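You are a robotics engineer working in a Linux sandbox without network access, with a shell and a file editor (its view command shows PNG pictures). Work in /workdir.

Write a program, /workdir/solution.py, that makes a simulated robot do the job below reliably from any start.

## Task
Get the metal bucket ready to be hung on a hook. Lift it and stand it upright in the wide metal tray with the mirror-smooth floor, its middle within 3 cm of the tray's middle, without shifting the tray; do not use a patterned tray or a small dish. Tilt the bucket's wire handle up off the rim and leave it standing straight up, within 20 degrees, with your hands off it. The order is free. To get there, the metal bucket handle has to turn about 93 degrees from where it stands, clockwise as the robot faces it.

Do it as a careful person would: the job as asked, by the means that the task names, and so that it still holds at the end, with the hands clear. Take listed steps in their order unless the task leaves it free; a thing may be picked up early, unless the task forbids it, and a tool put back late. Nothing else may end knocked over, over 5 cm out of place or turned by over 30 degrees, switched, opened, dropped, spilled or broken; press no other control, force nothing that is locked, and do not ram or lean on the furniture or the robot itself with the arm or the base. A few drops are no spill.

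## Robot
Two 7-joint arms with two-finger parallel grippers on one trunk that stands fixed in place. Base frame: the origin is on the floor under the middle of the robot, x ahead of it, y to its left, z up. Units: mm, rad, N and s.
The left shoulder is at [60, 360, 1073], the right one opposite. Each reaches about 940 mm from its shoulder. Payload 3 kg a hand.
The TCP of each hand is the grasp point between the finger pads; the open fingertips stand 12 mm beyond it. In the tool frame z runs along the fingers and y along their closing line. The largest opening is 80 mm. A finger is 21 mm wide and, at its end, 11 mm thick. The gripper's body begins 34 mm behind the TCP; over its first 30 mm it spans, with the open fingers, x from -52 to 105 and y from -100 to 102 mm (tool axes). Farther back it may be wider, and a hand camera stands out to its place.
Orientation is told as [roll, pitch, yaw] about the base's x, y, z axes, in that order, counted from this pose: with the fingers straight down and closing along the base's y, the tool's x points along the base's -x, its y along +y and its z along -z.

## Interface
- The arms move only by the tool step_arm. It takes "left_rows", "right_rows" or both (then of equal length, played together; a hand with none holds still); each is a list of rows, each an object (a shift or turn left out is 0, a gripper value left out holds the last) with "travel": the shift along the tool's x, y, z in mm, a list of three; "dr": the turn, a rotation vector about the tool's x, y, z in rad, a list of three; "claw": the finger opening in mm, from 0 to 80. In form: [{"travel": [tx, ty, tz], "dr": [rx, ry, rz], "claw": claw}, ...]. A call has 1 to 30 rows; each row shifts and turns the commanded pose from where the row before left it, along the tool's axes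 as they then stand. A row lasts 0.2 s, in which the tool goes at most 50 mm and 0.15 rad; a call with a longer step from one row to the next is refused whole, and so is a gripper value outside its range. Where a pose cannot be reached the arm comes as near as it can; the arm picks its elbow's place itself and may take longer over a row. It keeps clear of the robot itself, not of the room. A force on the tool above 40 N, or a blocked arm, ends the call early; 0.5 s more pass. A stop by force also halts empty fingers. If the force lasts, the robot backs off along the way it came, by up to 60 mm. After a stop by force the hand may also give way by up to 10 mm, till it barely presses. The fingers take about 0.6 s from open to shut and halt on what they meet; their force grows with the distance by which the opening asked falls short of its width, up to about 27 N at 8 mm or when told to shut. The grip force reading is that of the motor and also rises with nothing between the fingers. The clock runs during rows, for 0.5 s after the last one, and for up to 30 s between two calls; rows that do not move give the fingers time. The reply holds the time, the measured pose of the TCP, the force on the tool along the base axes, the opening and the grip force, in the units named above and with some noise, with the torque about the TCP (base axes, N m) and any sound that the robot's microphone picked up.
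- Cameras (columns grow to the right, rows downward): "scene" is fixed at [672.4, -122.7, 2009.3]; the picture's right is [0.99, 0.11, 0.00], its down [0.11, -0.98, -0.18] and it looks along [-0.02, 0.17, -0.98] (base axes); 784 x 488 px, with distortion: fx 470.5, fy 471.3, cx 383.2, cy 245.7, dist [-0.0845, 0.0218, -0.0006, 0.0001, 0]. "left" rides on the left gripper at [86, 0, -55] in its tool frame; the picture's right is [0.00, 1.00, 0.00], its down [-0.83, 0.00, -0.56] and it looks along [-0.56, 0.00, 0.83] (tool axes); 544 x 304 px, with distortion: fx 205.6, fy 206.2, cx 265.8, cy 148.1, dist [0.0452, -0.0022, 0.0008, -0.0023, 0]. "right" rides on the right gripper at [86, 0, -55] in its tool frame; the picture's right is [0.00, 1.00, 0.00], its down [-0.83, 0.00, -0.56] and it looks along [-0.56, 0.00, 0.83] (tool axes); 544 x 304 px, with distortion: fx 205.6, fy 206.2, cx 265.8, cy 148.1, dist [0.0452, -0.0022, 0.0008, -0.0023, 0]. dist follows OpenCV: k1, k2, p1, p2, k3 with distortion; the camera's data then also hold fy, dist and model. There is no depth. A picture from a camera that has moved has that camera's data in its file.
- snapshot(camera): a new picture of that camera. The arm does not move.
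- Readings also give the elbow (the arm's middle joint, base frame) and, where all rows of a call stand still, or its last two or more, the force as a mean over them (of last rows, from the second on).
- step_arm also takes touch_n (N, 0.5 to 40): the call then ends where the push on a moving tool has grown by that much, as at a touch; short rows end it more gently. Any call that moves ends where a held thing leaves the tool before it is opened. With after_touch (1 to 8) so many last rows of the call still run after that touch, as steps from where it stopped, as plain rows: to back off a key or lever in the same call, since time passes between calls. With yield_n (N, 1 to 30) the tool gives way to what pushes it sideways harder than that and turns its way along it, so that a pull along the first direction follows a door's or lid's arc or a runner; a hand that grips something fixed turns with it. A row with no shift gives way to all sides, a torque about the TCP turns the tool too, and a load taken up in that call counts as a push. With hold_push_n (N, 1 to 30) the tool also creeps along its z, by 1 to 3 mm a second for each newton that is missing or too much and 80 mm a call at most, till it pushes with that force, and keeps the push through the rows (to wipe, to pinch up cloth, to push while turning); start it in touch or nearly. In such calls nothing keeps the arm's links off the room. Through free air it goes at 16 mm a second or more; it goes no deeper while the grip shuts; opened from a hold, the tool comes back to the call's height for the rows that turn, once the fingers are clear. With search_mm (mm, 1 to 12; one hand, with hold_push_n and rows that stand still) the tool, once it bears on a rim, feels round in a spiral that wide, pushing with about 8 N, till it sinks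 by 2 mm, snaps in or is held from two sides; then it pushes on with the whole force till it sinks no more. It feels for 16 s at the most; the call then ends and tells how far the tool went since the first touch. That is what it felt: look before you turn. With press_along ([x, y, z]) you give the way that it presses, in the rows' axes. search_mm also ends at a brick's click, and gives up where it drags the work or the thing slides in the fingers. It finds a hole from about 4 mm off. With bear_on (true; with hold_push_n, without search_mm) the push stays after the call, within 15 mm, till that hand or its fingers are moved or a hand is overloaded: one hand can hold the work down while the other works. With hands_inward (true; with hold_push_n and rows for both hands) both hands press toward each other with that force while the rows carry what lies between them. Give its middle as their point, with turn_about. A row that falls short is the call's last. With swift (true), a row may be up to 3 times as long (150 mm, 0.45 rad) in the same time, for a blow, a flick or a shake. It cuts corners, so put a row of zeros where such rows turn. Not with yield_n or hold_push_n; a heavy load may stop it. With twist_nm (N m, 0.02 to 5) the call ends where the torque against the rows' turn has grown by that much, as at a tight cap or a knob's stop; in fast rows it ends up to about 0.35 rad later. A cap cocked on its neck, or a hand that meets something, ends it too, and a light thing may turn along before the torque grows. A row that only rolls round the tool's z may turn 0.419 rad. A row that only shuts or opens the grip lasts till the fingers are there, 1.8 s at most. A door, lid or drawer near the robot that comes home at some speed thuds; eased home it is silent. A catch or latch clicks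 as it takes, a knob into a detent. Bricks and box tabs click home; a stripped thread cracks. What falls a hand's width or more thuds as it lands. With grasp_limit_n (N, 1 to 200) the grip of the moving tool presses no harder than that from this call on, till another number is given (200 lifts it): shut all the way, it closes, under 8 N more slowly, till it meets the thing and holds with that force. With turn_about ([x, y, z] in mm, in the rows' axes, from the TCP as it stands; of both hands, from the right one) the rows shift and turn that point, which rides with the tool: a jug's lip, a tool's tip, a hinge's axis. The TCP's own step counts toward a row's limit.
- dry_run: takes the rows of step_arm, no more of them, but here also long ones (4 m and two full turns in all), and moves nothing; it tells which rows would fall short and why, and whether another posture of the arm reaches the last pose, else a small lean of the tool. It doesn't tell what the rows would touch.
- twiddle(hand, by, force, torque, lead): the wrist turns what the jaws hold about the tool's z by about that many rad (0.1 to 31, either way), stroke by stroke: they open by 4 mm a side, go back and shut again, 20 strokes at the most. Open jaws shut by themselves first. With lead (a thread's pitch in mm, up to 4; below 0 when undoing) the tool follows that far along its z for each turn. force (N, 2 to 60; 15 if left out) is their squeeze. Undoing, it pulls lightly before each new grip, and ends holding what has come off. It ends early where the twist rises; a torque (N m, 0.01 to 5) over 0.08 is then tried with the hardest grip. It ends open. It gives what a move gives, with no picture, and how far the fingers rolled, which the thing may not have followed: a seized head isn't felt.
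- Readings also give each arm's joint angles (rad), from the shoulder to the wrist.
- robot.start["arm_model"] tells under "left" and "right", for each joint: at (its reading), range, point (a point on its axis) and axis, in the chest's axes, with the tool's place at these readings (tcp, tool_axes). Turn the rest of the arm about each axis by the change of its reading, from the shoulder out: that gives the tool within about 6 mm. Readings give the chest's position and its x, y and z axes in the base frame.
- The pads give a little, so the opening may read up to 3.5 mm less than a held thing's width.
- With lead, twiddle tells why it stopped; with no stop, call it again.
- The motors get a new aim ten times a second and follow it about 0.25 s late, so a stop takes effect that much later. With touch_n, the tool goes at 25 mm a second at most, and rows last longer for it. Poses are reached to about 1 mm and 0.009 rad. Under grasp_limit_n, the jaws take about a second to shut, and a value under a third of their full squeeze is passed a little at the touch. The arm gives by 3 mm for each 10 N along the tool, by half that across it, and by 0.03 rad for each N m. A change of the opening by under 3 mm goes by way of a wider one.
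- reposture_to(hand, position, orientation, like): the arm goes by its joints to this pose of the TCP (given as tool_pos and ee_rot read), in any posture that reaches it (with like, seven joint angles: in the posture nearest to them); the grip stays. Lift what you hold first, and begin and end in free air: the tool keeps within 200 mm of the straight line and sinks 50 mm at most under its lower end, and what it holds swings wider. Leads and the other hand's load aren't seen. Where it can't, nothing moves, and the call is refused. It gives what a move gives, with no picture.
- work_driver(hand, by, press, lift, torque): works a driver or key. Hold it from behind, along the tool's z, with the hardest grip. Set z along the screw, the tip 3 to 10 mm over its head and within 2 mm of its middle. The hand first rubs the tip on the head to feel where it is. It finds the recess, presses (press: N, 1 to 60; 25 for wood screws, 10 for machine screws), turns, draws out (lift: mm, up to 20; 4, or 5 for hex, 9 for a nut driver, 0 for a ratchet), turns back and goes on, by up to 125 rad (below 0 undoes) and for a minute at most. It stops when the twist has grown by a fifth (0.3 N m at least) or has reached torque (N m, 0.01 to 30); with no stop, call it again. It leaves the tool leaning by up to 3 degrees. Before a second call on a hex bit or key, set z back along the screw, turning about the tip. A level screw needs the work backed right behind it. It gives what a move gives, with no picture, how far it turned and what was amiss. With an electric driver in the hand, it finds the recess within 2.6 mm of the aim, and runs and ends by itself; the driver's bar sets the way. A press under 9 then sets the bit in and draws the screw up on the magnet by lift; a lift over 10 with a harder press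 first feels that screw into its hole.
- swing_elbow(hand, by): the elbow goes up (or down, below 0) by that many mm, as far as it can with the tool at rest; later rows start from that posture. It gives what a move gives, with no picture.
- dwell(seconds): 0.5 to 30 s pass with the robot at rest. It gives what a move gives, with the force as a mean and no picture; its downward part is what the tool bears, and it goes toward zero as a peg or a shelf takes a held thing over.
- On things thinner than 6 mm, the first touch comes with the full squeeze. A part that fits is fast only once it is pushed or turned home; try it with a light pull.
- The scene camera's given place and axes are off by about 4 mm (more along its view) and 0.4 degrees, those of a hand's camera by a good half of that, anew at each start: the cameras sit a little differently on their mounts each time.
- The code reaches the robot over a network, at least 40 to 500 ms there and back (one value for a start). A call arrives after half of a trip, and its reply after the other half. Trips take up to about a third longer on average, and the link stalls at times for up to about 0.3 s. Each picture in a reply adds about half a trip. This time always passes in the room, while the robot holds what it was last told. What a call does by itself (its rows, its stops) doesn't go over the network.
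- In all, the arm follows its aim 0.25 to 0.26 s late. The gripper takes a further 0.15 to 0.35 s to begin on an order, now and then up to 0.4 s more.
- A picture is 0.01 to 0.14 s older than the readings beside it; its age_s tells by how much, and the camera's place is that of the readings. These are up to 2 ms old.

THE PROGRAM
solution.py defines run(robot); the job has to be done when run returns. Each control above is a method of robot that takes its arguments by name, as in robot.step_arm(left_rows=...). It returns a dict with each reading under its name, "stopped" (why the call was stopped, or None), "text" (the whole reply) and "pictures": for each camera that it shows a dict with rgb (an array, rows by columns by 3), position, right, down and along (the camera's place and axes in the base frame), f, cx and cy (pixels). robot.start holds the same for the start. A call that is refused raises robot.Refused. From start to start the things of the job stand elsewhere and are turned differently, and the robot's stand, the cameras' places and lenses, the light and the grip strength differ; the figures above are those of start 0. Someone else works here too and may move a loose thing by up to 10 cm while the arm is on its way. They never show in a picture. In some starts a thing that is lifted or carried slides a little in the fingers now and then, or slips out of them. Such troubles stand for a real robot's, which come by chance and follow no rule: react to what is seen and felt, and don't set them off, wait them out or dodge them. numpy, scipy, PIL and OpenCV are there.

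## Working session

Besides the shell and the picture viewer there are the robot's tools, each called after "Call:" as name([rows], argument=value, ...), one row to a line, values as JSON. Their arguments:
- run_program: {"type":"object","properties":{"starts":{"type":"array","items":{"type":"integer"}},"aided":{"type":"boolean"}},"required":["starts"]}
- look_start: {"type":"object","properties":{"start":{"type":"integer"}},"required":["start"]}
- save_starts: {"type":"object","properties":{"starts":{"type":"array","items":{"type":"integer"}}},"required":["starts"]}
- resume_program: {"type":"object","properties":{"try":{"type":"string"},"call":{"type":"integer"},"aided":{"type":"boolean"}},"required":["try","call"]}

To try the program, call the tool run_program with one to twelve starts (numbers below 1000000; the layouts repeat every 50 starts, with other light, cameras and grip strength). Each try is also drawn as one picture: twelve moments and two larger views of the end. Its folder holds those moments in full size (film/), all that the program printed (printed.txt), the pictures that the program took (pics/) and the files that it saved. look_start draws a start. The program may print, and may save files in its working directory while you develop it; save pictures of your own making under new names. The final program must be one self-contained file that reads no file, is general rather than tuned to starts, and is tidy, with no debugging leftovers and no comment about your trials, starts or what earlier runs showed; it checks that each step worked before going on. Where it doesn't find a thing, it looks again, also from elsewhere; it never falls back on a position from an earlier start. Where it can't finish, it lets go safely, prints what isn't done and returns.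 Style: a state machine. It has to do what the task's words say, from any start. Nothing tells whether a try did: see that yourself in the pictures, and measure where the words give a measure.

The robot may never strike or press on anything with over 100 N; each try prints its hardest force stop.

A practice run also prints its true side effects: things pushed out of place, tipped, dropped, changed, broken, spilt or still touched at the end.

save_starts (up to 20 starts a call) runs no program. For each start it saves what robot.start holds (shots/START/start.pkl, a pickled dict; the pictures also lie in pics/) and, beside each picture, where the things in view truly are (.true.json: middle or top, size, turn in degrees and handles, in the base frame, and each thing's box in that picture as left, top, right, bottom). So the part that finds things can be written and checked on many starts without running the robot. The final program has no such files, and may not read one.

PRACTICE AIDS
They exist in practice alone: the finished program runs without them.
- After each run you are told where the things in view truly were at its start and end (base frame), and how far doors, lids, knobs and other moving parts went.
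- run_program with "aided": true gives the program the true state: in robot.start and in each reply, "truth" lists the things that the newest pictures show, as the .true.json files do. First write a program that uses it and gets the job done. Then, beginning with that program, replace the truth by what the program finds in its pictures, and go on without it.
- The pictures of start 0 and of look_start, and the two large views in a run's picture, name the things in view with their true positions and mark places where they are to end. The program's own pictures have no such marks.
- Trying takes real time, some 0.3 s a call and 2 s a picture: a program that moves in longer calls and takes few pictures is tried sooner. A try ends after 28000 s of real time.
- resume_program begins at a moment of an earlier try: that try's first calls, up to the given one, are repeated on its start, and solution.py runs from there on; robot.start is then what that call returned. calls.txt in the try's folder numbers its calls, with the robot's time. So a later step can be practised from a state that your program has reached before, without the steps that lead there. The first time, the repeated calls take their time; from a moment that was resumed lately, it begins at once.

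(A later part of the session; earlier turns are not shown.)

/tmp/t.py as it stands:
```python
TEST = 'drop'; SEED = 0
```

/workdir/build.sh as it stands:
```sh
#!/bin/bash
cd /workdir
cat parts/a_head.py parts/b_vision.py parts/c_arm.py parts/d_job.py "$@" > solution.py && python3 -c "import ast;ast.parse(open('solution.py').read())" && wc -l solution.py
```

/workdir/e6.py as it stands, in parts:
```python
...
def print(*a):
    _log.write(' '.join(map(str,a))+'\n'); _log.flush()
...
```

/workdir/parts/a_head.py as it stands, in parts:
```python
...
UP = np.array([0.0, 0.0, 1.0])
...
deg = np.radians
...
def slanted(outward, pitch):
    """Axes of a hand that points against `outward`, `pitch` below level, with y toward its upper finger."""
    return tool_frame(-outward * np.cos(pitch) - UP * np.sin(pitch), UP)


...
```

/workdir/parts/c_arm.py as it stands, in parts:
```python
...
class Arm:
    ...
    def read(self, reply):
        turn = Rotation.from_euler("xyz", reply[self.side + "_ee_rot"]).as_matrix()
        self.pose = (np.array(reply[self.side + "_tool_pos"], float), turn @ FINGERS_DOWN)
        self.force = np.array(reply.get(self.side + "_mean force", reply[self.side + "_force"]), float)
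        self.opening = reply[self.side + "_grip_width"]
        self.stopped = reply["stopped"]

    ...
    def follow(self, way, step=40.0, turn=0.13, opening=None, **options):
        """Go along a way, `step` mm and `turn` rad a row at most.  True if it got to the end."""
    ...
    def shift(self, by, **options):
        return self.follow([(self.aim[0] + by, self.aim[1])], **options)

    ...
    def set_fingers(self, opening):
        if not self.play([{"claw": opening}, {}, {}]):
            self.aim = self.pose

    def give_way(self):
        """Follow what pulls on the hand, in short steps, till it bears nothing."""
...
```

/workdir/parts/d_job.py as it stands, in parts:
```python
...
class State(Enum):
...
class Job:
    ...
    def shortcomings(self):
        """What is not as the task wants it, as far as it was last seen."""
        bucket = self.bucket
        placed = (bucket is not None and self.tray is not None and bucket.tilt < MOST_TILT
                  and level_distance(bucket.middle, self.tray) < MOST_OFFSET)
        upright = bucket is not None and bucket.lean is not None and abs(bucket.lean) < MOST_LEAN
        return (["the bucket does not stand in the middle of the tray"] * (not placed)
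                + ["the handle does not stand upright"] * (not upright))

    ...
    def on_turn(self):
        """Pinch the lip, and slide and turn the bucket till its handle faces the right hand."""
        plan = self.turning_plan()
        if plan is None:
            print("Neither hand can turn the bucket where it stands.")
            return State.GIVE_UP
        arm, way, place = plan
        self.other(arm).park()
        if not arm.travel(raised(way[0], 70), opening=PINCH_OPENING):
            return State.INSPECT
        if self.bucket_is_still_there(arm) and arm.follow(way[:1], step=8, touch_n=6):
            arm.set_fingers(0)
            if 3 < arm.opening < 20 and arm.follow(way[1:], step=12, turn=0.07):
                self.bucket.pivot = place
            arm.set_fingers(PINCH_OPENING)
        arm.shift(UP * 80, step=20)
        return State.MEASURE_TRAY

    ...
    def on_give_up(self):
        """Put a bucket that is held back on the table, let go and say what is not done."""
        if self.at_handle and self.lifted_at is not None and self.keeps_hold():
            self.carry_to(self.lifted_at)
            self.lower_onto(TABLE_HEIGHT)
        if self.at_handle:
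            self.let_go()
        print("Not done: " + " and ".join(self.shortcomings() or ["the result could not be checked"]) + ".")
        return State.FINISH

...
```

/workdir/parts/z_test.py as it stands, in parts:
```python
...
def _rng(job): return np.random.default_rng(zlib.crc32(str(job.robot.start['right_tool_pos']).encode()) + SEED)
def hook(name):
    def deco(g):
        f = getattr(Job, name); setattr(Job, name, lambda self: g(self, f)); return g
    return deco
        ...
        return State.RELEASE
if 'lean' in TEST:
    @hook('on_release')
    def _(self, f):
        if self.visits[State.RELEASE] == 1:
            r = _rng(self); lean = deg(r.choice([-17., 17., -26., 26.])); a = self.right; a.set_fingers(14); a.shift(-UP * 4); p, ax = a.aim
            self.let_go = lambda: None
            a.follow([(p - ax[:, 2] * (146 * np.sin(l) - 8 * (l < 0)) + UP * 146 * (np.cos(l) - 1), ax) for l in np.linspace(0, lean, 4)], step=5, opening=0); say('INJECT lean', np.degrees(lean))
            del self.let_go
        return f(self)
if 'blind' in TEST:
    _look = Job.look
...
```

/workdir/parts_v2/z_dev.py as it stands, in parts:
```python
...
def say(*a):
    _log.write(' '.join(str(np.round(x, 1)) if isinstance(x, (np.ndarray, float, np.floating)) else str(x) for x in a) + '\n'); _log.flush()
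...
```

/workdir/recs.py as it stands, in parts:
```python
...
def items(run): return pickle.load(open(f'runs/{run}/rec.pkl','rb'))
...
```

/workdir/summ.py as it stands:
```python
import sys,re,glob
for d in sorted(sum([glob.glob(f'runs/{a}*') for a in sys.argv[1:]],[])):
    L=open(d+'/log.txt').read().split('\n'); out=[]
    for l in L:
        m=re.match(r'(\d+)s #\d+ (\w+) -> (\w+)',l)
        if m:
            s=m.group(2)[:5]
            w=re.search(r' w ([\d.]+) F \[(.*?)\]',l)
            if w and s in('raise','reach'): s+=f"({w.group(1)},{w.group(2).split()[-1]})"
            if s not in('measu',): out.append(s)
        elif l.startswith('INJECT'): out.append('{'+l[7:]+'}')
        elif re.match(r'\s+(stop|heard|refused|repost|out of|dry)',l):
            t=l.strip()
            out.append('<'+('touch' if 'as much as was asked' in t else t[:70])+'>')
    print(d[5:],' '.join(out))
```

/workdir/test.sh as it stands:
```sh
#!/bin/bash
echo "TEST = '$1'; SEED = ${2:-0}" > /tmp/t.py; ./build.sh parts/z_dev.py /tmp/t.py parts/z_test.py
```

```bash
cd /workdir && python3 summ.py 028 | cut -c1-400; python3 - <<'E'
p='parts/z_test.py'; s=open(p).read()
i=s.index("if 'lean' in TEST"); j=s.index("if 'blind' in TEST")
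s=s[:i]+'''if 'lean' in TEST:
    @hook('on_release')
    def _(self, f):
        if self.visits[State.RELEASE] == 1:
            r = _rng(self); lean = deg(r.choice([-17., 17., -26., 26.])); a = self.right; a.set_fingers(12); a.give_way(); a.shift(UP * 3); p, ax = a.aim
            p = p - ax[:, 2] * 9; a.follow([(p, ax)], step=3); a.set_fingers(0)
            out = -ax[:, 2]
            a.follow([(p + out * 146 * np.sin(l) + UP * 146 * (np.cos(l) - 1), slanted(out, abs(l))) for l in np.linspace(0, lean, 4)], step=5); say('INJECT lean', np.degrees(lean), float(a.opening), a.force)
        return f(self)
'''+s[j:]
open(p,'w').write(s)
E
./test.sh lean
```

```text
028_start14 surve inspe turn inspe raise(5.2,-3.9) lift {drop at gap 0} {after 4.8 [ 0.2  0.4 -4.4]} <touch> relea lift carry align align align <touch> set_d relea inspe finis
028_start20 surve inspe turn inspe raise(5.3,-5.5) lift {drop at gap 0} {after 5.1 [ 0.7  0.7 -4.2]} <touch> relea lift carry align <touch> set_d relea inspe finis
028_start21 surve inspe turn inspe raise(5.0,-2.1) lift {drop at gap 0} {after 4.9 [ 0.2  0.8 -3.7]} <touch> relea lift carry align align <touch> set_d relea inspe finis
028_start24 surve inspe turn inspe raise(5.0,-4.) lift {drop at gap 0} {after 4.9 [ 0.7  0.8 -4.4]} <touch> relea lift carry align align align align <touch> set_d relea inspe finis
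1084 solution.py
```

Call:
run_program(starts=[1,3,15,25,26,27,28,29], aided=true)

```text
start 1: the program ran to its end; ended at 322 s after 177 calls; force stops 0; side effects: none; picture: runs/029_start1/film.png
truly, at the start (base frame, mm): metal bucket middle [655.0, 258.0, 880.0], turned -77.0 degrees; plain metal tray middle [670.0, -200.0, 765.0], turned -90.0 degrees; metal bucket handle middle [565.0, 237.0, 985.0], turned to 93.0 degrees (shut 93.0, open -93.0)
truly, at the end (base frame, mm): metal bucket middle [671.0, -194.0, 885.0], turned 154.0 degrees; plain metal tray middle [669.0, -192.0, 765.0], turned -86.0 degrees; metal bucket handle middle [671.0, -195.0, 1088.0], turned to -1.1 degrees (shut 93.0, open -93.0)
truly, parts that move: metal bucket handle turns from 93 (shut) to -93 (open) degrees: 93 at the start, -93 to 93 on the way, -1.1 at the end

start 3: the program ran to its end; ended at 174 s after 109 calls; force stops 0; side effects: none; picture: runs/029_start3/film.png
truly, at the start (base frame, mm): metal bucket middle [775.0, 244.0, 883.0], turned 91.0 degrees; plain metal tray middle [679.0, -191.0, 765.0], turned -172.0 degrees; metal bucket handle middle [865.0, 245.0, 990.0], turned to 93.0 degrees (shut 93.0, open -93.0)
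truly, at the end (base frame, mm): metal bucket middle [674.0, -191.0, 885.0], turned -39.0 degrees; plain metal tray middle [678.0, -192.0, 765.0], turned -173.0 degrees; metal bucket handle middle [674.0, -191.0, 1088.0], turned to 0.3 degrees (shut 93.0, open -93.0)
truly, parts that move: metal bucket handle turns from 93 (shut) to -93 (open) degrees: 93 at the start, -0.7 to 93 on the way, 0.3 at the end

start 15: the program ran to its end; ended at 209 s after 109 calls; force stops 0; side effects: none; picture: runs/029_start15/film.png
truly, at the start (base frame, mm): metal bucket middle [668.0, 241.0, 880.0], turned -159.0 degrees; plain metal tray middle [675.0, -230.0, 765.0], turned -95.0 degrees; metal bucket handle middle [635.0, 328.0, 985.0], turned to 93.0 degrees (shut 93.0, open -93.0)
truly, at the end (base frame, mm): metal bucket middle [670.0, -228.0, 885.0], turned -35.0 degrees; plain metal tray middle [674.0, -230.0, 765.0], turned -95.0 degrees; metal bucket handle middle [670.0, -228.0, 1088.0], turned to -0.0 degrees (shut 93.0, open -93.0)
truly, parts that move: metal bucket handle turns from 93 (shut) to -93 (open) degrees: 93 at the start, -1.1 to 93 on the way, -0 at the end; green case lid turns from 0 (shut) to 115 (open) degrees: -0 at the start, -0 to -0 on the way, -0 at the end

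start 25: the program ran to its end; ended at 169 s after 104 calls; force stops 0; side effects: none; picture: runs/029_start25/film.png
truly, at the start (base frame, mm): metal bucket middle [763.0, 269.0, 883.0], turned 68.0 degrees; plain metal tray middle [720.0, -300.0, 765.0], turned -90.0 degrees; metal bucket handle middle [846.0, 233.0, 990.0], turned to 93.0 degrees (shut 93.0, open -93.0)
truly, at the end (base frame, mm): metal bucket middle [717.0, -298.0, 885.0], turned -43.0 degrees; plain metal tray middle [720.0, -300.0, 765.0], turned -90.0 degrees; metal bucket handle middle [717.0, -298.0, 1088.0], turned to 0.6 degrees (shut 93.0, open -93.0)
truly, parts that move: metal bucket handle turns from 93 (shut) to -93 (open) degrees: 93 at the start, -0.4 to 93 on the way, 0.6 at the end

start 26: the program ran to its end; ended at 317 s after 166 calls; force stops 0; side effects: none; picture: runs/029_start26/film.png
truly, at the start (base frame, mm): metal bucket middle [758.0, 255.0, 880.0], turned -161.0 degrees; plain metal tray middle [804.0, -294.0, 765.0], turned -87.0 degrees; metal bucket handle middle [728.0, 342.0, 985.0], turned to 93.0 degrees (shut 93.0, open -93.0)
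truly, at the end (base frame, mm): metal bucket middle [821.0, -300.0, 885.0], turned 137.0 degrees; plain metal tray middle [823.0, -299.0, 765.0], turned -74.0 degrees; metal bucket handle middle [821.0, -301.0, 1088.0], turned to -0.5 degrees (shut 93.0, open -93.0)
truly, parts that move: metal bucket handle turns from 93 (shut) to -93 (open) degrees: 93 at the start, -93 to 93 on the way, -0.5 at the end; green case lid turns from 0 (shut) to 115 (open) degrees: -0 at the start, -0 to -0 on the way, -0 at the end

start 27: the program ran to its end; ended at 208 s after 124 calls; force stops 0; side effects: none; picture: runs/029_start27/film.png
truly, at the start (base frame, mm): metal bucket middle [741.0, 74.0, 880.0], turned 102.0 degrees; plain metal tray middle [770.0, -250.0, 765.0], turned -90.0 degrees; metal bucket handle middle [832.0, 94.0, 985.0], turned to 93.0 degrees (shut 93.0, open -93.0)
truly, at the end (base frame, mm): metal bucket middle [767.0, -249.0, 885.0], turned -36.0 degrees; plain metal tray middle [770.0, -250.0, 765.0], turned -90.0 degrees; metal bucket handle middle [767.0, -249.0, 1088.0], turned to 0.1 degrees (shut 93.0, open -93.0)
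truly, parts that move: metal bucket handle turns from 93 (shut) to -93 (open) degrees: 93 at the start, -0.3 to 93 on the way, 0.1 at the end

start 28: the program ran to its end; ended at 266 s after 166 calls; force stops 0; side effects: none; picture: runs/029_start28/film.png
truly, at the start (base frame, mm): metal bucket middle [748.0, 330.0, 883.0], turned -86.0 degrees; plain metal tray middle [670.0, -250.0, 765.0], turned -90.0 degrees; metal bucket handle middle [652.0, 323.0, 985.0], turned to 93.0 degrees (shut 93.0, open -93.0)
truly, at the end (base frame, mm): metal bucket middle [670.0, -248.0, 885.0], turned 154.0 degrees; plain metal tray middle [670.0, -247.0, 765.0], turned -89.0 degrees; metal bucket handle middle [669.0, -249.0, 1088.0], turned to -0.6 degrees (shut 93.0, open -93.0)
truly, parts that move: metal bucket handle turns from 93 (shut) to -93 (open) degrees: 93 at the start, -93 to 93 on the way, -0.6 at the end

start 29: the program ran to its end; ended at 353 s after 188 calls; force stops 0; side effects: none; picture: runs/029_start29/film.png
truly, at the start (base frame, mm): metal bucket middle [706.0, 57.0, 880.0], turned 143.0 degrees; plain metal tray middle [720.0, -300.0, 765.0], turned -90.0 degrees; metal bucket handle middle [762.0, 131.0, 985.0], turned to 93.0 degrees (shut 93.0, open -93.0)
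truly, at the end (base frame, mm): metal bucket middle [685.0, -326.0, 885.0], turned 127.0 degrees; plain metal tray middle [691.0, -318.0, 765.0], turned -67.0 degrees; metal bucket handle middle [686.0, -326.0, 1088.0], turned to 0.7 degrees (shut 93.0, open -93.0)
truly, parts that move: metal bucket handle turns from 93 (shut) to -93 (open) degrees: 93 at the start, -93 to 93 on the way, 0.7 at the end
```

```bash
cd /workdir && python3 summ.py 029 | sed 's/<dry[^>]*> <refused[^>]*>/<X>/g' | cut -c1-500; for s in 1 3 15 25 26 27 28 29; do echo == $s; grep -v "fit r" runs/029_start$s/log.txt | sed -n '/INJECT/,$p' | grep -A1 "release ->\|inspect ->" | head -5 | grep "true\|inspect" | cut -c1-170; done
```

```text
029_start1 surve searc inspe turn inspe raise(5.4,-5.) lift carry align align align <touch> set_d {lean -26.0 5.1 [-0.2  2.8  3.3]} relea inspe turn <X> inspe turn inspe raise(5.3,-2.2) lift carry align <touch> set_d relea inspe finis
029_start15 surve inspe turn inspe raise(4.8,-5.4) lift carry align <touch> set_d {lean 17.0 5.8 [ 2.1  0.5 -0.7]} <touch> relea lift carry align align <touch> set_d relea inspe finis
029_start25 surve inspe turn inspe raise(5.1,-0.9) lift carry align <touch> set_d {lean 26.0 4.6 [2.1 1.4 0.1]} <touch> relea lift carry align <touch> set_d relea inspe finis
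029_start26 surve inspe turn inspe raise(5.3,-4.5) lift carry align <touch> set_d {lean -26.0 5.1 [-2.1  1.2  0.2]} relea inspe turn inspe turn inspe raise(5.0,-4.2) lift carry align align <touch> set_d relea inspe finis
029_start27 surve inspe turn inspe raise(5.3,-4.6) lift carry align align <touch> set_d {lean 17.0 4.9 [ 0.8  1.3 -0.6]} relea inspe reach(5.0,-4.) lift carry align align <touch> set_d relea inspe finis
029_start28 surve inspe turn inspe raise(5.2,-3.7) lift carry align <touch> set_d {lean -26.0 4.9 [ 1.8 -1.6  2.4]} relea inspe turn inspe turn inspe raise(5.0,-1.6) lift carry align align <touch> set_d relea inspe finis
029_start29 surve inspe turn inspe raise(5.0,-3.6) lift carry align align <touch> set_d {lean 26.0 4.7 [2.8 0.7 0. ]} <touch> relea <stop@75 stopped in row 9 (right hand): the held thing left the tool; t> <stop@76 stopped in row 1 (right hand): the held thing left the tool; t> lift relea inspe turn inspe turn inspe raise(4.6,-2.3) lift carry align carry align <touch> set_d relea inspe finis
029_start3 surve inspe turn inspe raise(5.5,-5.) lift carry align <touch> set_d {lean 26.0 5.5 [2.8 0.4 0.1]} <touch> relea lift carry align align <touch> set_d relea inspe finis
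== 1
        true [670.0, -190.0, 995.0] tilt 0 facing -121.9 now -93.0 [670.0, -200.0, 765.0]
157s #90 inspect -> TURN pivot [ 668.4 -190.   997. ] tilt 0.5 facing 67.1 lean 93.0 tray [ 671. -202.]
        true [670.0, -190.0, 995.0] tilt 0 facing -121.9 now -93.0 [670.0, -200.0, 765.0]
== 3
        true [672.0, -202.0, 995.0] tilt 0 facing -118.6 now 22.2 [678.0, -191.0, 765.0]
        true [674.0, -191.0, 995.0] tilt 0 facing -129.3 now 0.3 [678.0, -192.0, 765.0]
== 15
        true [662.0, -237.0, 997.0] tilt 1 facing -119.4 now 11.8 [674.0, -230.0, 765.0]
        true [670.0, -228.0, 995.0] tilt 0 facing -124.8 now -0.0 [674.0, -230.0, 765.0]
== 25
        true [710.0, -307.0, 996.0] tilt 0 facing -130.5 now 19.9 [720.0, -300.0, 765.0]
        true [717.0, -298.0, 995.0] tilt 0 facing -133.0 now 0.6 [720.0, -300.0, 765.0]
== 26
        true [805.0, -283.0, 995.0] tilt 0 facing -130.5 now -93.0 [804.0, -294.0, 765.0]
142s #76 inspect -> TURN pivot [ 804.  -284.1  997.9] tilt 0.5 facing 50.1 lean 93.0 tray [ 804.5 -297.7]
        true [805.0, -283.0, 995.0] tilt 0 facing -130.5 now -93.0 [804.0, -294.0, 765.0]
== 27
        true [763.0, -259.0, 995.0] tilt 0 facing -126.1 now 11.7 [770.0, -250.0, 765.0]
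133s #81 inspect -> REACH pivot [ 763.5 -260.   995.8] tilt 0.5 facing -126.0 lean 12.0 tray [ 769.2 -250. ]
        true [763.0, -259.0, 995.0] tilt 0 facing -126.1 now 11.7 [770.0, -250.0, 765.0]
== 28
        true [677.0, -241.0, 995.0] tilt 0 facing -126.9 now -93.0 [670.0, -250.0, 765.0]
121s #76 inspect -> TURN pivot [ 677.7 -241.3  995.1] tilt 0.7 facing 63.8 lean 93.0 tray [ 670.4 -252.6]
        true [677.0, -241.0, 995.0] tilt 0 facing -126.9 now -93.0 [670.0, -250.0, 765.0]
== 29
        true [712.0, -307.0, 995.0] tilt 0 facing -129.7 now 22.9 [720.0, -300.0, 765.0]
        true [697.0, -322.0, 1010.0] tilt 11 facing -135.4 now -93.0 [720.0, -300.0, 765.0]
```

```bash
cd /workdir && cat >> parts/z_test.py <<'E'
if 'lost' in TEST:
    _tt = track_tray; _lost = []
    def track_tray(*a, **k): return None if _lost else _tt(*a, **k)
    @hook('on_lift')
    def _(self, f):
        if self.robot.start['right_tool_pos'][0] * 10 % 2 < 1: _lost.append(1)
        return f(self)
E
./test.sh "blind lost"
```

```text
1091 solution.py
```

Call:
run_program(starts=[51,55,60,62,67,72,81,85], aided=true)

```text
start 51: the program ran to its end; ended at 220 s after 122 calls; force stops 0; side effects: none; picture: runs/030_start51/film.png
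truly, at the start (base frame, mm): metal bucket middle [655.0, 258.0, 880.0], turned -77.0 degrees; plain metal tray middle [670.0, -200.0, 765.0], turned -90.0 degrees; metal bucket handle middle [565.0, 237.0, 985.0], turned to 93.0 degrees (shut 93.0, open -93.0)
truly, at the end (base frame, mm): metal bucket middle [638.0, 216.0, 880.0], turned -2.0 degrees; plain metal tray middle [670.0, -200.0, 765.0], turned -90.0 degrees; metal bucket handle middle [638.0, 216.0, 1083.0], turned to -0.2 degrees (shut 93.0, open -93.0)
truly, parts that move: metal bucket handle turns from 93 (shut) to -93 (open) degrees: 93 at the start, -0.3 to 93 on the way, -0.2 at the end
FIND_TRAY keeps failing.
Not done: the bucket does not stand in the middle of the tray and the handle does not stand upright.

start 55: the program ran to its end; ended at 237 s after 123 calls; force stops 0; side effects: none; picture: runs/030_start55/film.png
truly, at the start (base frame, mm): metal bucket middle [756.0, 163.0, 884.0], turned 179.0 degrees; plain metal tray middle [662.0, -281.0, 765.0], turned 92.0 degrees; metal bucket handle middle [753.0, 255.0, 989.0], turned to 93.0 degrees (shut 93.0, open -93.0)
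truly, at the end (base frame, mm): metal bucket middle [706.0, 127.0, 883.0], turned -11.0 degrees; plain metal tray middle [662.0, -281.0, 765.0], turned 92.0 degrees; metal bucket handle middle [704.0, 127.0, 1086.0], turned to -0.4 degrees (shut 93.0, open -93.0)
truly, parts that move: metal bucket handle turns from 93 (shut) to -93 (open) degrees: 93 at the start, -0.6 to 93 on the way, -0.4 at the end
FIND_TRAY keeps failing.
Not done: the bucket does not stand in the middle of the tray and the handle does not stand upright.

start 60: the program ran to its end; ended at 142 s after 85 calls; force stops 0; side effects: none; picture: runs/030_start60/film.png
truly, at the start (base frame, mm): metal bucket middle [691.0, 180.0, 880.0], turned 146.0 degrees; plain metal tray middle [800.0, -244.0, 765.0], turned 84.0 degrees; metal bucket handle middle [742.0, 257.0, 985.0], turned to 93.0 degrees (shut 93.0, open -93.0)
truly, at the end (base frame, mm): metal bucket middle [796.0, -236.0, 885.0], turned -38.0 degrees; plain metal tray middle [800.0, -244.0, 765.0], turned 85.0 degrees; metal bucket handle middle [796.0, -237.0, 1088.0], turned to 0.3 degrees (shut 93.0, open -93.0)
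truly, parts that move: metal bucket handle turns from 93 (shut) to -93 (open) degrees: 93 at the start, -0.1 to 93 on the way, 0.3 at the end

start 62: the program ran to its end; ended at 245 s after 123 calls; force stops 0; side effects: none; picture: runs/030_start62/film.png
truly, at the start (base frame, mm): metal bucket middle [823.0, 142.0, 883.0], turned -161.0 degrees; plain metal tray middle [801.0, -289.0, 765.0], turned 92.0 degrees; metal bucket handle middle [789.0, 229.0, 987.0], turned to 93.0 degrees (shut 93.0, open -93.0)
truly, at the end (base frame, mm): metal bucket middle [768.0, 24.0, 882.0], turned -14.0 degrees; plain metal tray middle [801.0, -289.0, 765.0], turned 92.0 degrees; metal bucket handle middle [764.0, 25.0, 1085.0], turned to -0.9 degrees (shut 93.0, open -93.0)
truly, parts that move: metal bucket handle turns from 93 (shut) to -93 (open) degrees: 93 at the start, -1 to 93 on the way, -0.9 at the end; green case lid turns from 0 (shut) to 115 (open) degrees: -0 at the start, -0 to -0 on the way, -0 at the end
FIND_TRAY keeps failing.
Not done: the bucket does not stand in the middle of the tray and the handle does not stand upright.

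start 67: the program ran to its end; ended at 105 s after 63 calls; force stops 0; side effects: none; picture: runs/030_start67/film.png
truly, at the start (base frame, mm): metal bucket middle [763.0, 163.0, 883.0], turned -34.0 degrees; plain metal tray middle [720.0, -300.0, 765.0], turned -90.0 degrees; metal bucket handle middle [708.0, 87.0, 986.0], turned to 93.0 degrees (shut 93.0, open -93.0)
truly, at the end (base frame, mm): metal bucket middle [722.0, -305.0, 885.0], turned -38.0 degrees; plain metal tray middle [720.0, -300.0, 765.0], turned -90.0 degrees; metal bucket handle middle [721.0, -305.0, 1088.0], turned to 0.3 degrees (shut 93.0, open -93.0)
truly, parts that move: metal bucket handle turns from 93 (shut) to -93 (open) degrees: 93 at the start, -0.6 to 93 on the way, 0.3 at the end

start 72: the program ran to its end; ended at 272 s after 127 calls; force stops 0; side effects: none; picture: runs/030_start72/film.png
truly, at the start (base frame, mm): metal bucket middle [626.0, 190.0, 880.0], turned 159.0 degrees; plain metal tray middle [623.0, -280.0, 765.0], turned 5.0 degrees; metal bucket handle middle [659.0, 276.0, 985.0], turned to 93.0 degrees (shut 93.0, open -93.0)
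truly, at the end (base frame, mm): metal bucket middle [624.0, 192.0, 880.0], turned -1.0 degrees; plain metal tray middle [623.0, -280.0, 765.0], turned 5.0 degrees; metal bucket handle middle [624.0, 192.0, 1083.0], turned to -0.1 degrees (shut 93.0, open -93.0)
truly, parts that move: metal bucket handle turns from 93 (shut) to -93 (open) degrees: 93 at the start, -0.5 to 93 on the way, -0.1 at the end; green case lid turns from 0 (shut) to 115 (open) degrees: -0 at the start, -0 to -0 on the way, -0 at the end
FIND_TRAY keeps failing.
Not done: the bucket does not stand in the middle of the tray and the handle does not stand upright.

start 81: the program ran to its end; ended at 180 s after 105 calls; force stops 0; side effects: none; picture: runs/030_start81/film.png
truly, at the start (base frame, mm): metal bucket middle [830.0, 120.0, 883.0], turned 149.0 degrees; plain metal tray middle [770.0, -250.0, 765.0], turned -90.0 degrees; metal bucket handle middle [875.0, 200.0, 989.0], turned to 93.0 degrees (shut 93.0, open -93.0)
truly, at the end (base frame, mm): metal bucket middle [765.0, -245.0, 885.0], turned -34.0 degrees; plain metal tray middle [770.0, -250.0, 765.0], turned -90.0 degrees; metal bucket handle middle [765.0, -246.0, 1088.0], turned to 0.7 degrees (shut 93.0, open -93.0)
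truly, parts that move: metal bucket handle turns from 93 (shut) to -93 (open) degrees: 93 at the start, 0.5 to 93 on the way, 0.7 at the end

start 85: the program ran to its end; ended at 238 s after 127 calls; force stops 0; side effects: none; picture: runs/030_start85/film.png
truly, at the start (base frame, mm): metal bucket middle [682.0, 279.0, 880.0], turned 93.0 degrees; plain metal tray middle [799.0, -279.0, 765.0], turned 178.0 degrees; metal bucket handle middle [775.0, 283.0, 985.0], turned to 93.0 degrees (shut 93.0, open -93.0)
truly, at the end (base frame, mm): metal bucket middle [639.0, 187.0, 880.0], turned -3.0 degrees; plain metal tray middle [799.0, -279.0, 765.0], turned 178.0 degrees; metal bucket handle middle [639.0, 187.0, 1083.0], turned to 0.1 degrees (shut 93.0, open -93.0)
truly, parts that move: metal bucket handle turns from 93 (shut) to -93 (open) degrees: 93 at the start, -0.7 to 93 on the way, 0.1 at the end
FIND_TRAY keeps failing.
Not done: the bucket does not stand in the middle of the tray and the handle does not stand upright.
```

```bash
cd /workdir && python3 - <<'E'
def sub(path, a, b):
    s=open(path).read(); assert s.count(a)==1,(path,a,s.count(a)); open(path,'w').write(s.replace(a,b))
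J='parts/d_job.py'
sub(J,'"""What is not as the task wants it, as far as it was last seen."""','"""The parts of the job that were not seen to be done."""')
sub(J,'''        return (["the bucket does not stand in the middle of the tray"] * (not placed)
                + ["the handle does not stand upright"] * (not upright))''','''        parts = {"standing the bucket in the middle of the tray": placed, "raising the handle": upright}
        return [part for part, done in parts.items() if not done]''')
sub(J,'''print("Not done: " + " and ".join(self.shortcomings() or ["the result could not be checked"]) + ".")''',
'''print("Not done, or not seen to be done: " + " and ".join(self.shortcomings() or ["the last check"]) + ".")''')
E
./build.sh parts/z_dev.py
```

```text
1037 solution.py
```

Call:
run_program(starts=[50,52,53,54,56,57,58,59,61,63,64,65], aided=true)

```text
start 50: the program ran to its end; ended at 151 s after 79 calls; force stops 0; side effects: none; picture: runs/031_start50/film.png
truly, at the start (base frame, mm): metal bucket middle [766.0, 167.0, 883.0], turned -152.0 degrees; plain metal tray middle [720.0, -200.0, 765.0], turned -90.0 degrees; metal bucket handle middle [720.0, 249.0, 987.0], turned to 93.0 degrees (shut 93.0, open -93.0)
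truly, at the end (base frame, mm): metal bucket middle [722.0, -200.0, 885.0], turned -28.0 degrees; plain metal tray middle [720.0, -200.0, 765.0], turned -90.0 degrees; metal bucket handle middle [721.0, -202.0, 1088.0], turned to 0.9 degrees (shut 93.0, open -93.0)
truly, parts that move: metal bucket handle turns from 93 (shut) to -93 (open) degrees: 93 at the start, 0.1 to 93 on the way, 0.9 at the end

start 52: the program ran to its end; ended at 149 s after 80 calls; force stops 0; side effects: none; picture: runs/031_start52/film.png
truly, at the start (base frame, mm): metal bucket middle [740.0, 327.0, 882.0], turned 146.0 degrees; plain metal tray middle [720.0, -250.0, 765.0], turned -90.0 degrees; metal bucket handle middle [789.0, 405.0, 988.0], turned to 93.0 degrees (shut 93.0, open -93.0)
truly, at the end (base frame, mm): metal bucket middle [721.0, -250.0, 885.0], turned -31.0 degrees; plain metal tray middle [720.0, -250.0, 765.0], turned -90.0 degrees; metal bucket handle middle [721.0, -249.0, 1088.0], turned to -0.1 degrees (shut 93.0, open -93.0)
truly, parts that move: metal bucket handle turns from 93 (shut) to -93 (open) degrees: 93 at the start, -0.1 to 93 on the way, -0.1 at the end

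start 53: the program ran to its end; ended at 125 s after 79 calls; force stops 0; side effects: none; picture: runs/031_start53/film.png
truly, at the start (base frame, mm): metal bucket middle [775.0, 244.0, 883.0], turned 91.0 degrees; plain metal tray middle [679.0, -191.0, 765.0], turned -172.0 degrees; metal bucket handle middle [865.0, 245.0, 990.0], turned to 93.0 degrees (shut 93.0, open -93.0)
truly, at the end (base frame, mm): metal bucket middle [675.0, -190.0, 885.0], turned -24.0 degrees; plain metal tray middle [679.0, -191.0, 765.0], turned -172.0 degrees; metal bucket handle middle [674.0, -191.0, 1088.0], turned to 0.6 degrees (shut 93.0, open -93.0)
truly, parts that move: metal bucket handle turns from 93 (shut) to -93 (open) degrees: 93 at the start, 0.2 to 93 on the way, 0.6 at the end

start 54: the program ran to its end; ended at 131 s after 74 calls; force stops 0; side effects: none; picture: runs/031_start54/film.png
truly, at the start (base frame, mm): metal bucket middle [711.0, 116.0, 880.0], turned 72.0 degrees; plain metal tray middle [741.0, -300.0, 765.0], turned 89.0 degrees; metal bucket handle middle [799.0, 88.0, 985.0], turned to 93.0 degrees (shut 93.0, open -93.0)
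truly, at the end (base frame, mm): metal bucket middle [737.0, -296.0, 885.0], turned -40.0 degrees; plain metal tray middle [741.0, -300.0, 765.0], turned 89.0 degrees; metal bucket handle middle [736.0, -297.0, 1088.0], turned to 0.2 degrees (shut 93.0, open -93.0)
truly, parts that move: metal bucket handle turns from 93 (shut) to -93 (open) degrees: 93 at the start, -0.3 to 93 on the way, 0.2 at the end

start 56: the program ran to its end; ended at 140 s after 78 calls; force stops 0; side effects: none; picture: runs/031_start56/film.png
truly, at the start (base frame, mm): metal bucket middle [715.0, 165.0, 883.0], turned 79.0 degrees; plain metal tray middle [670.0, -200.0, 765.0], turned -90.0 degrees; metal bucket handle middle [804.0, 148.0, 990.0], turned to 93.0 degrees (shut 93.0, open -93.0)
truly, at the end (base frame, mm): metal bucket middle [673.0, -199.0, 885.0], turned -28.0 degrees; plain metal tray middle [670.0, -200.0, 765.0], turned -90.0 degrees; metal bucket handle middle [672.0, -199.0, 1088.0], turned to 0.2 degrees (shut 93.0, open -93.0)
truly, parts that move: metal bucket handle turns from 93 (shut) to -93 (open) degrees: 93 at the start, -0.2 to 93 on the way, 0.2 at the end

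start 57: the program ran to its end; ended at 135 s after 74 calls; force stops 0; side effects: none; picture: runs/031_start57/film.png
truly, at the start (base frame, mm): metal bucket middle [793.0, 379.0, 883.0], turned 30.0 degrees; plain metal tray middle [771.0, -202.0, 765.0], turned -92.0 degrees; metal bucket handle middle [835.0, 298.0, 990.0], turned to 93.0 degrees (shut 93.0, open -93.0)
truly, at the end (base frame, mm): metal bucket middle [772.0, -208.0, 885.0], turned -33.0 degrees; plain metal tray middle [771.0, -202.0, 765.0], turned -92.0 degrees; metal bucket handle middle [771.0, -208.0, 1088.0], turned to 0.5 degrees (shut 93.0, open -93.0)
truly, parts that move: metal bucket handle turns from 93 (shut) to -93 (open) degrees: 93 at the start, -0.2 to 93 on the way, 0.5 at the end

start 58: the program ran to its end; ended at 131 s after 80 calls; force stops 0; side effects: none; picture: runs/031_start58/film.png
truly, at the start (base frame, mm): metal bucket middle [784.0, 295.0, 883.0], turned -164.0 degrees; plain metal tray middle [728.0, -195.0, 765.0], turned -87.0 degrees; metal bucket handle middle [755.0, 384.0, 987.0], turned to 93.0 degrees (shut 93.0, open -93.0)
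truly, at the end (base frame, mm): metal bucket middle [726.0, -194.0, 885.0], turned -27.0 degrees; plain metal tray middle [728.0, -195.0, 765.0], turned -87.0 degrees; metal bucket handle middle [726.0, -194.0, 1088.0], turned to 0.3 degrees (shut 93.0, open -93.0)
truly, parts that move: metal bucket handle turns from 93 (shut) to -93 (open) degrees: 93 at the start, 0.2 to 93 on the way, 0.3 at the end; green case lid turns from 0 (shut) to 115 (open) degrees: -0 at the start, -0 to -0 on the way, -0 at the end

start 59: the program ran to its end; ended at 148 s after 74 calls; force stops 0; side effects: none; picture: runs/031_start59/film.png
truly, at the start (base frame, mm): metal bucket middle [787.0, 328.0, 882.0], turned -102.0 degrees; plain metal tray middle [770.0, -250.0, 765.0], turned -90.0 degrees; metal bucket handle middle [694.0, 348.0, 985.0], turned to 93.0 degrees (shut 93.0, open -93.0)
truly, at the end (base frame, mm): metal bucket middle [774.0, -252.0, 885.0], turned -33.0 degrees; plain metal tray middle [770.0, -250.0, 765.0], turned -90.0 degrees; metal bucket handle middle [773.0, -253.0, 1088.0], turned to 0.7 degrees (shut 93.0, open -93.0)
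truly, parts that move: metal bucket handle turns from 93 (shut) to -93 (open) degrees: 93 at the start, 0.2 to 93 on the way, 0.7 at the end; green case lid turns from 0 (shut) to 115 (open) degrees: -0 at the start, -0 to -0 on the way, -0 at the end

start 61: the program ran to its end; ended at 155 s after 79 calls; force stops 0; side effects: none; picture: runs/031_start61/film.png
truly, at the start (base frame, mm): metal bucket middle [758.0, 295.0, 880.0], turned -94.0 degrees; plain metal tray middle [770.0, -200.0, 765.0], turned -90.0 degrees; metal bucket handle middle [666.0, 302.0, 985.0], turned to 93.0 degrees (shut 93.0, open -93.0)
truly, at the end (base frame, mm): metal bucket middle [771.0, -200.0, 885.0], turned -32.0 degrees; plain metal tray middle [770.0, -200.0, 765.0], turned -90.0 degrees; metal bucket handle middle [770.0, -201.0, 1088.0], turned to 0.5 degrees (shut 93.0, open -93.0)
truly, parts that move: metal bucket handle turns from 93 (shut) to -93 (open) degrees: 93 at the start, 0.2 to 93 on the way, 0.5 at the end

start 63: the program ran to its end; ended at 118 s after 76 calls; force stops 0; side effects: none; picture: runs/031_start63/film.png
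truly, at the start (base frame, mm): metal bucket middle [800.0, 92.0, 882.0], turned 83.0 degrees; plain metal tray middle [765.0, -224.0, 765.0], turned 180.0 degrees; metal bucket handle middle [889.0, 81.0, 990.0], turned to 93.0 degrees (shut 93.0, open -93.0)
truly, at the end (base frame, mm): metal bucket middle [763.0, -219.0, 885.0], turned -34.0 degrees; plain metal tray middle [765.0, -224.0, 765.0], turned 180.0 degrees; metal bucket handle middle [763.0, -219.0, 1088.0], turned to -0.1 degrees (shut 93.0, open -93.0)
truly, parts that move: metal bucket handle turns from 93 (shut) to -93 (open) degrees: 93 at the start, -0.2 to 93 on the way, -0.1 at the end

start 64: the program ran to its end; ended at 122 s after 73 calls; force stops 0; side effects: none; picture: runs/031_start64/film.png
truly, at the start (base frame, mm): metal bucket middle [632.0, 244.0, 880.0], turned -52.0 degrees; plain metal tray middle [604.0, -213.0, 765.0], turned -1.0 degrees; metal bucket handle middle [559.0, 188.0, 985.0], turned to 93.0 degrees (shut 93.0, open -93.0)
truly, at the end (base frame, mm): metal bucket middle [606.0, -215.0, 885.0], turned -26.0 degrees; plain metal tray middle [604.0, -213.0, 765.0], turned -1.0 degrees; metal bucket handle middle [606.0, -215.0, 1088.0], turned to 0.5 degrees (shut 93.0, open -93.0)
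truly, parts that move: metal bucket handle turns from 93 (shut) to -93 (open) degrees: 93 at the start, -0.1 to 93 on the way, 0.5 at the end; green case lid turns from 0 (shut) to 115 (open) degrees: -0 at the start, -0 to -0 on the way, -0 at the end

start 65: the program ran to its end; ended at 200 s after 100 calls; force stops 1, the hardest at 40 N; side effects: none; picture: runs/031_start65/film.png
truly, at the start (base frame, mm): metal bucket middle [668.0, 241.0, 880.0], turned -159.0 degrees; plain metal tray middle [675.0, -230.0, 765.0], turned -95.0 degrees; metal bucket handle middle [635.0, 327.0, 985.0], turned to 93.0 degrees (shut 93.0, open -93.0)
truly, at the end (base frame, mm): metal bucket middle [674.0, -230.0, 885.0], turned -21.0 degrees; plain metal tray middle [675.0, -230.0, 765.0], turned -95.0 degrees; metal bucket handle middle [674.0, -230.0, 1088.0], turned to 0.4 degrees (shut 93.0, open -93.0)
truly, parts that move: metal bucket handle turns from 93 (shut) to -93 (open) degrees: 93 at the start, -0.3 to 93 on the way, 0.4 at the end; green case lid turns from 0 (shut) to 115 (open) degrees: -0 at the start, -0 to -0 on the way, -0 at the end
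```

```bash
cd /workdir && python3 summ.py 031 | cut -c1-400; grep -v "fit r" runs/031_start65/log.txt | cut -c1-250 | head -40
```

```text
031_start50 surve inspe turn inspe raise(4.9,-4.4) lift carry align align <touch> set_d relea inspe finis
031_start52 surve inspe turn inspe raise(5.6,-1.4) lift carry align align <touch> set_d relea inspe finis
031_start53 surve inspe turn inspe raise(4.9,-2.) lift carry align align <touch> set_d relea inspe finis
031_start54 surve inspe turn inspe raise(5.0,-1.6) lift carry align <touch> set_d relea inspe finis
031_start56 surve inspe turn inspe raise(5.1,-1.5) lift carry align align <touch> set_d relea inspe finis
031_start57 surve inspe turn inspe raise(5.0,-3.2) lift carry align <touch> set_d relea inspe finis
031_start58 surve inspe turn inspe raise(5.0,-1.7) lift carry align align <touch> set_d relea inspe finis
031_start59 surve inspe turn inspe raise(5.2,-3.4) lift carry align <touch> set_d relea inspe finis
031_start61 surve inspe turn inspe raise(4.9,-3.2) lift carry align align <touch> set_d relea inspe finis
031_start63 surve inspe turn inspe raise(4.9,-1.7) lift carry align <touch> set_d relea inspe finis
031_start64 surve inspe turn inspe raise(5.3,-1.2) lift carry align <touch> set_d relea inspe finis
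031_start65 surve inspe <stop@19 stopped in row 5 (left hand): the force on the tool passed its> turn inspe turn inspe raise(4.7,-5.3) lift carry align align <touch> set_d relea inspe finis
0s #1 survey -> MEASURE_TRAY pivot [672. 234. 992.] tilt 0.0 tray [ 675. -240.]
        true [668.0, 241.0, 990.0] tilt 0 facing 111.2 now 93.0 [675.0, -230.0, 765.0]
5s #4 measure_tray -> INSPECT pivot [672. 234. 992.] tilt 0.0 tray [ 677.6 -227.4]
        true [668.0, 241.0, 990.0] tilt 0 facing 111.2 now 93.0 [675.0, -230.0, 765.0]
15s #10 inspect -> TURN pivot [667.2 245.  992.3] tilt 0.0 facing 116.5 lean 93.0 tray [ 677.6 -227.4]
        true [668.0, 241.0, 990.0] tilt 0 facing 111.2 now 93.0 [675.0, -230.0, 765.0]
   stop@19 stopped in row 5 (left hand): the force on the tool passed its limit at 40 N (the readings are from 
   drag left False w 5.5 F [0.2 1.2 0. ] from [ 558.1  327.  1005.8] to [ 643.9   78.7 1005.8] TILT 0
46s #22 turn -> MEASURE_TRAY pivot [668.5 245.6 993.6] tilt 0.0 facing 116.5 lean 93.0 tray [ 677.6 -227.4]
        true [640.0, 211.0, 990.0] tilt 0 facing -155.2 now 93.0 [675.0, -230.0, 765.0]
50s #26 measure_tray -> INSPECT pivot [668.5 245.6 993.6] tilt 0.0 facing 116.5 lean 93.0 tray [ 677.6 -224.9]
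        true [640.0, 211.0, 990.0] tilt 0 facing -155.2 now 93.0 [675.0, -230.0, 765.0]
59s #32 inspect -> TURN pivot [639.3 214.5 991.6] tilt 0.5 facing -156.4 lean 93.0 tray [ 677.6 -224.9]
        true [640.0, 211.0, 990.0] tilt 0 facing -155.2 now 93.0 [675.0, -230.0, 765.0]
   drag left True w 8.5 F [-2.2  0.3  3.7] from [ 662.9  348.9 1006.1] to [ 540.8  308.9 1006.1] TILT 0
88s #43 turn -> MEASURE_TRAY pivot [639.3 214.5 991.6] tilt 0.5 facing -156.4 lean 93.0 tray [ 677.6 -224.9]
        true [629.0, 209.0, 990.0] tilt 0 facing -103.9 now 93.0 [675.0, -230.0, 765.0]
92s #47 measure_tray -> INSPECT pivot [639.3 214.5 991.6] tilt 0.5 facing -156.4 lean 93.0 tray [ 677.2 -225.5]
        true [629.0, 209.0, 990.0] tilt 0 facing -103.9 now 93.0 [675.0, -230.0, 765.0]
101s #53 inspect -> RAISE pivot [628.3 213.9 993.5] tilt 0.3 facing -113.0 lean 93.0 tray [ 677.2 -225.5]
        true [629.0, 209.0, 990.0] tilt 0 facing -103.9 now 93.0 [675.0, -230.0, 765.0]
129s #63 raise -> LIFT pivot [630.7 211.5 993. ] tilt 0.3 facing -113.0 lean 93.0 tray [ 677.2 -225.5] w 4.7 F [-0.1 -0.2 -5.3] tcp [ 635.6  220.9 1140.7] q [ 0.8  0.5 -0.1  1.5  2.4  0.6 -0.9]
        true [632.0, 211.0, 996.0] tilt 1 facing -104.5 now -0.1 [675.0, -230.0, 765.0]
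134s #66 lift -> CARRY pivot [630.7 211.5 993. ] tilt 0.3 facing -113.0 lean 93.0 tray [ 677.2 -225.5] w 4.6 F [ 0.3 -0.2 -9.9] tcp [ 636.   220.4 1188.2] q [ 0.8  0.5 -0.   1.5  2.3  0.6 -0.8]
        true [635.0, 212.0, 1043.0] tilt 2 facing -102.1 now 0.4 [675.0, -230.0, 765.0]
143s #69 carry -> ALIGN pivot [ 677.5 -225.8  992. ] tilt 0.0 tray [ 677.2 -225.5] w 4.6 F [ -0.1   0.1 -10.2] tcp [ 683.4 -216.4 1187.6] q [ 0.3  0.  -0.3  2.1  1.9  1.1 -0.7]
        true [683.0, -227.0, 1043.0] tilt 4 facing -110.6 now 0.2 [675.0, -230.0, 765.0]
152s #75 align -> ALIGN pivot [ 677.5 -225.8  992. ] tilt 0.0 tray [ 674.6 -224.9] w 4.6 F [  0.1   0.1 -10.5] tcp [ 683.2 -216.4 1187.5] q [ 0.3  0.  -0.3  2.1  1.9  1.1 -0.6]
        true [676.0, -222.0, 1042.0] tilt 1 facing -110.4 now 0.9 [675.0, -230.0, 765.0]
158s #80 align -> SET_DOWN pivot [ 677.5 -225.8  992. ] tilt 0.0 tray [ 673.2 -224.5] w 4.6 F [ 0.7  0.6 -9. ] tcp [ 681.  -222.9 1187. ] q [ 0.3  0.  -0.3  2.1  1.9  1.1 -0.6]
        true [673.0, -229.0, 1042.0] tilt 0 facing -110.4 now 0.6 [675.0, -230.0, 765.0]
   stop@82 stopped in row 13 (right hand): the force on the tool changed by as much as was asked; the commanded
164s #82 set_down -> RELEASE pivot [ 677.5 -225.8  992. ] tilt 0.0 tray [ 673.2 -224.5] w 4.6 F [-0.3 -0.3 -6.8] tcp [ 681.3 -223.  1140.5] q [ 0.3  0.1 -0.3  2.2  2.   1.2 -0.7]
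        true [673.0, -229.0, 996.0] tilt 0 facing -110.4 now 0.4 [675.0, -230.0, 765.0]
178s #87 release -> MEASURE_TRAY pivot [ 677.5 -225.8  992. ] tilt 0.0 tray [ 673.2 -224.5]
        true [674.0, -230.0, 995.0] tilt 0 facing -110.4 now 0.4 [675.0, -230.0, 765.0]
183s #90 measure_tray -> INSPECT pivot [ 677.5 -225.8  992. ] tilt 0.0 tray [ 676.5 -228. ]
        true [674.0, -230.0, 995.0] tilt 0 facing -110.4 now 0.4 [675.0, -230.0, 765.0]
190s #96 inspect -> FINISH pivot [ 674.7 -224.4  996. ] tilt 0.2 facing -111.0 lean 2.0 tray [ 676.5 -228. ]
        true [674.0, -230.0, 995.0] tilt 0 facing -110.4 now 0.4 [675.0, -230.0, 765.0]
```

```bash
cd /workdir && sed -n 10,24p runs/031_start65/calls.txt; ls runs/031_start65/film runs/031_start65/pics; grep -h "stop@" runs/0[12]*/log.txt runs/03*/log.txt | grep -v "as much as" | cut -c1-120 | sort | uniq | head -20; grep -l "passed its" runs/*/log.txt
```

```text
10 15.2 s snapshot
11 17.4 s dry_run
12 21.6 s step_arm
13 22.1 s dry_run
14 26.3 s step_arm
15 26.7 s snapshot
16 30.8 s step_arm
17 32.9 s step_arm
18 39.9 s step_arm
19 41.8 s step_arm
20 42.3 s snapshot
21 44.5 s step_arm
22 46.2 s step_arm
23 46.7 s snapshot
24 47.4 s dry_run
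runs/031_start65/film:
00_0s.png
01_15s.png
02_31s.png
03_54s.png
04_67s.png
05_84s.png
06_97s.png
07_120s.png
08_134s.png
09_152s.png
10_171s.png
11_200s.png

runs/031_start65/pics:
000_left.json
000_left.png
000_right.json
000_right.png
000_scene.json
000_scene.png
001_scene.json
001_scene.png
005_right.json
005_right.png
008_left.json
008_left.png
012_right.json
012_right.png
018_left.json
018_left.png
025_left.json
025_left.png
029_left.json
029_left.png
032_right.json
032_right.png
036_left.json
036_left.png
040_right.json
040_right.png
047_left.json
047_left.png
052_left.json
052_left.png
056_left.json
056_left.png
060_right.json
060_right.png
064_left.json
064_left.png
067_right.json
067_right.png
074_right.json
074_right.png
082_right.json
082_right.png
086_scene.json
086_scene.png
090_right.json
090_right.png
094_left.json
094_left.png
100_left.json
100_left.png
105_right.json
105_right.png
114_right.json
114_right.png
117_left.json
117_left.png
120_right.json
120_right.png
   stop@18 stopped in row 10 (left hand): the held thing left the tool; the commanded pose is now the measured 
   stop@19 stopped in row 21 (left hand): the held thing left the tool; the commanded pose is now the measured 
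   stop@19 stopped in row 5 (left hand): the force on the tool passed its limit at 40 N (the readings are from 
   stop@75 stopped in row 9 (right hand): the held thing left the tool; the commanded pose is now the measured 
   stop@76 stopped in row 1 (right hand): the held thing left the tool; the commanded pose is now the measured 
   stop@82 stopped in row 12 (right hand): the held thing left the tool; the commanded pose is now the measured
   stop@94 stopped in row 23 (right hand): the held thing left the tool; the commanded pose is now the measured
runs/031_start65/log.txt
```

View /workdir/runs/031_start65/film.png

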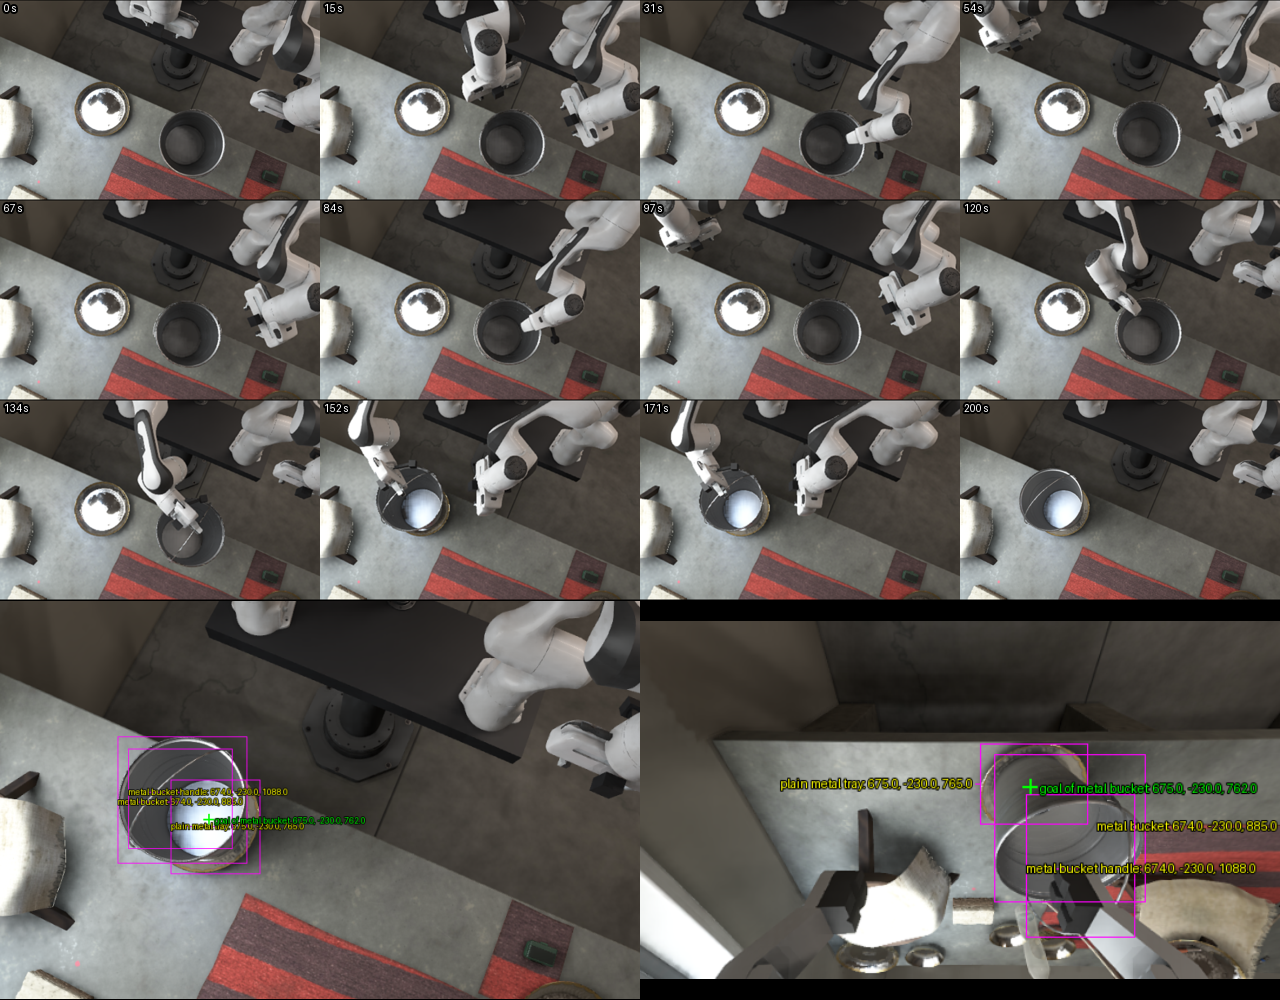

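```bash
cd /workdir && sed -i 's/arm.follow(way\[1:\], step=12, turn=0.07):/arm.follow(way[1:], step=12, turn=0.07, touch_n=18):/' parts/d_job.py && ./build.sh parts/z_dev.py && grep -n "touch_n=18" solution.py
```

```text
1037 solution.py
841:            if 3 < arm.opening < 20 and arm.follow(way[1:], step=12, turn=0.07, touch_n=18):
```

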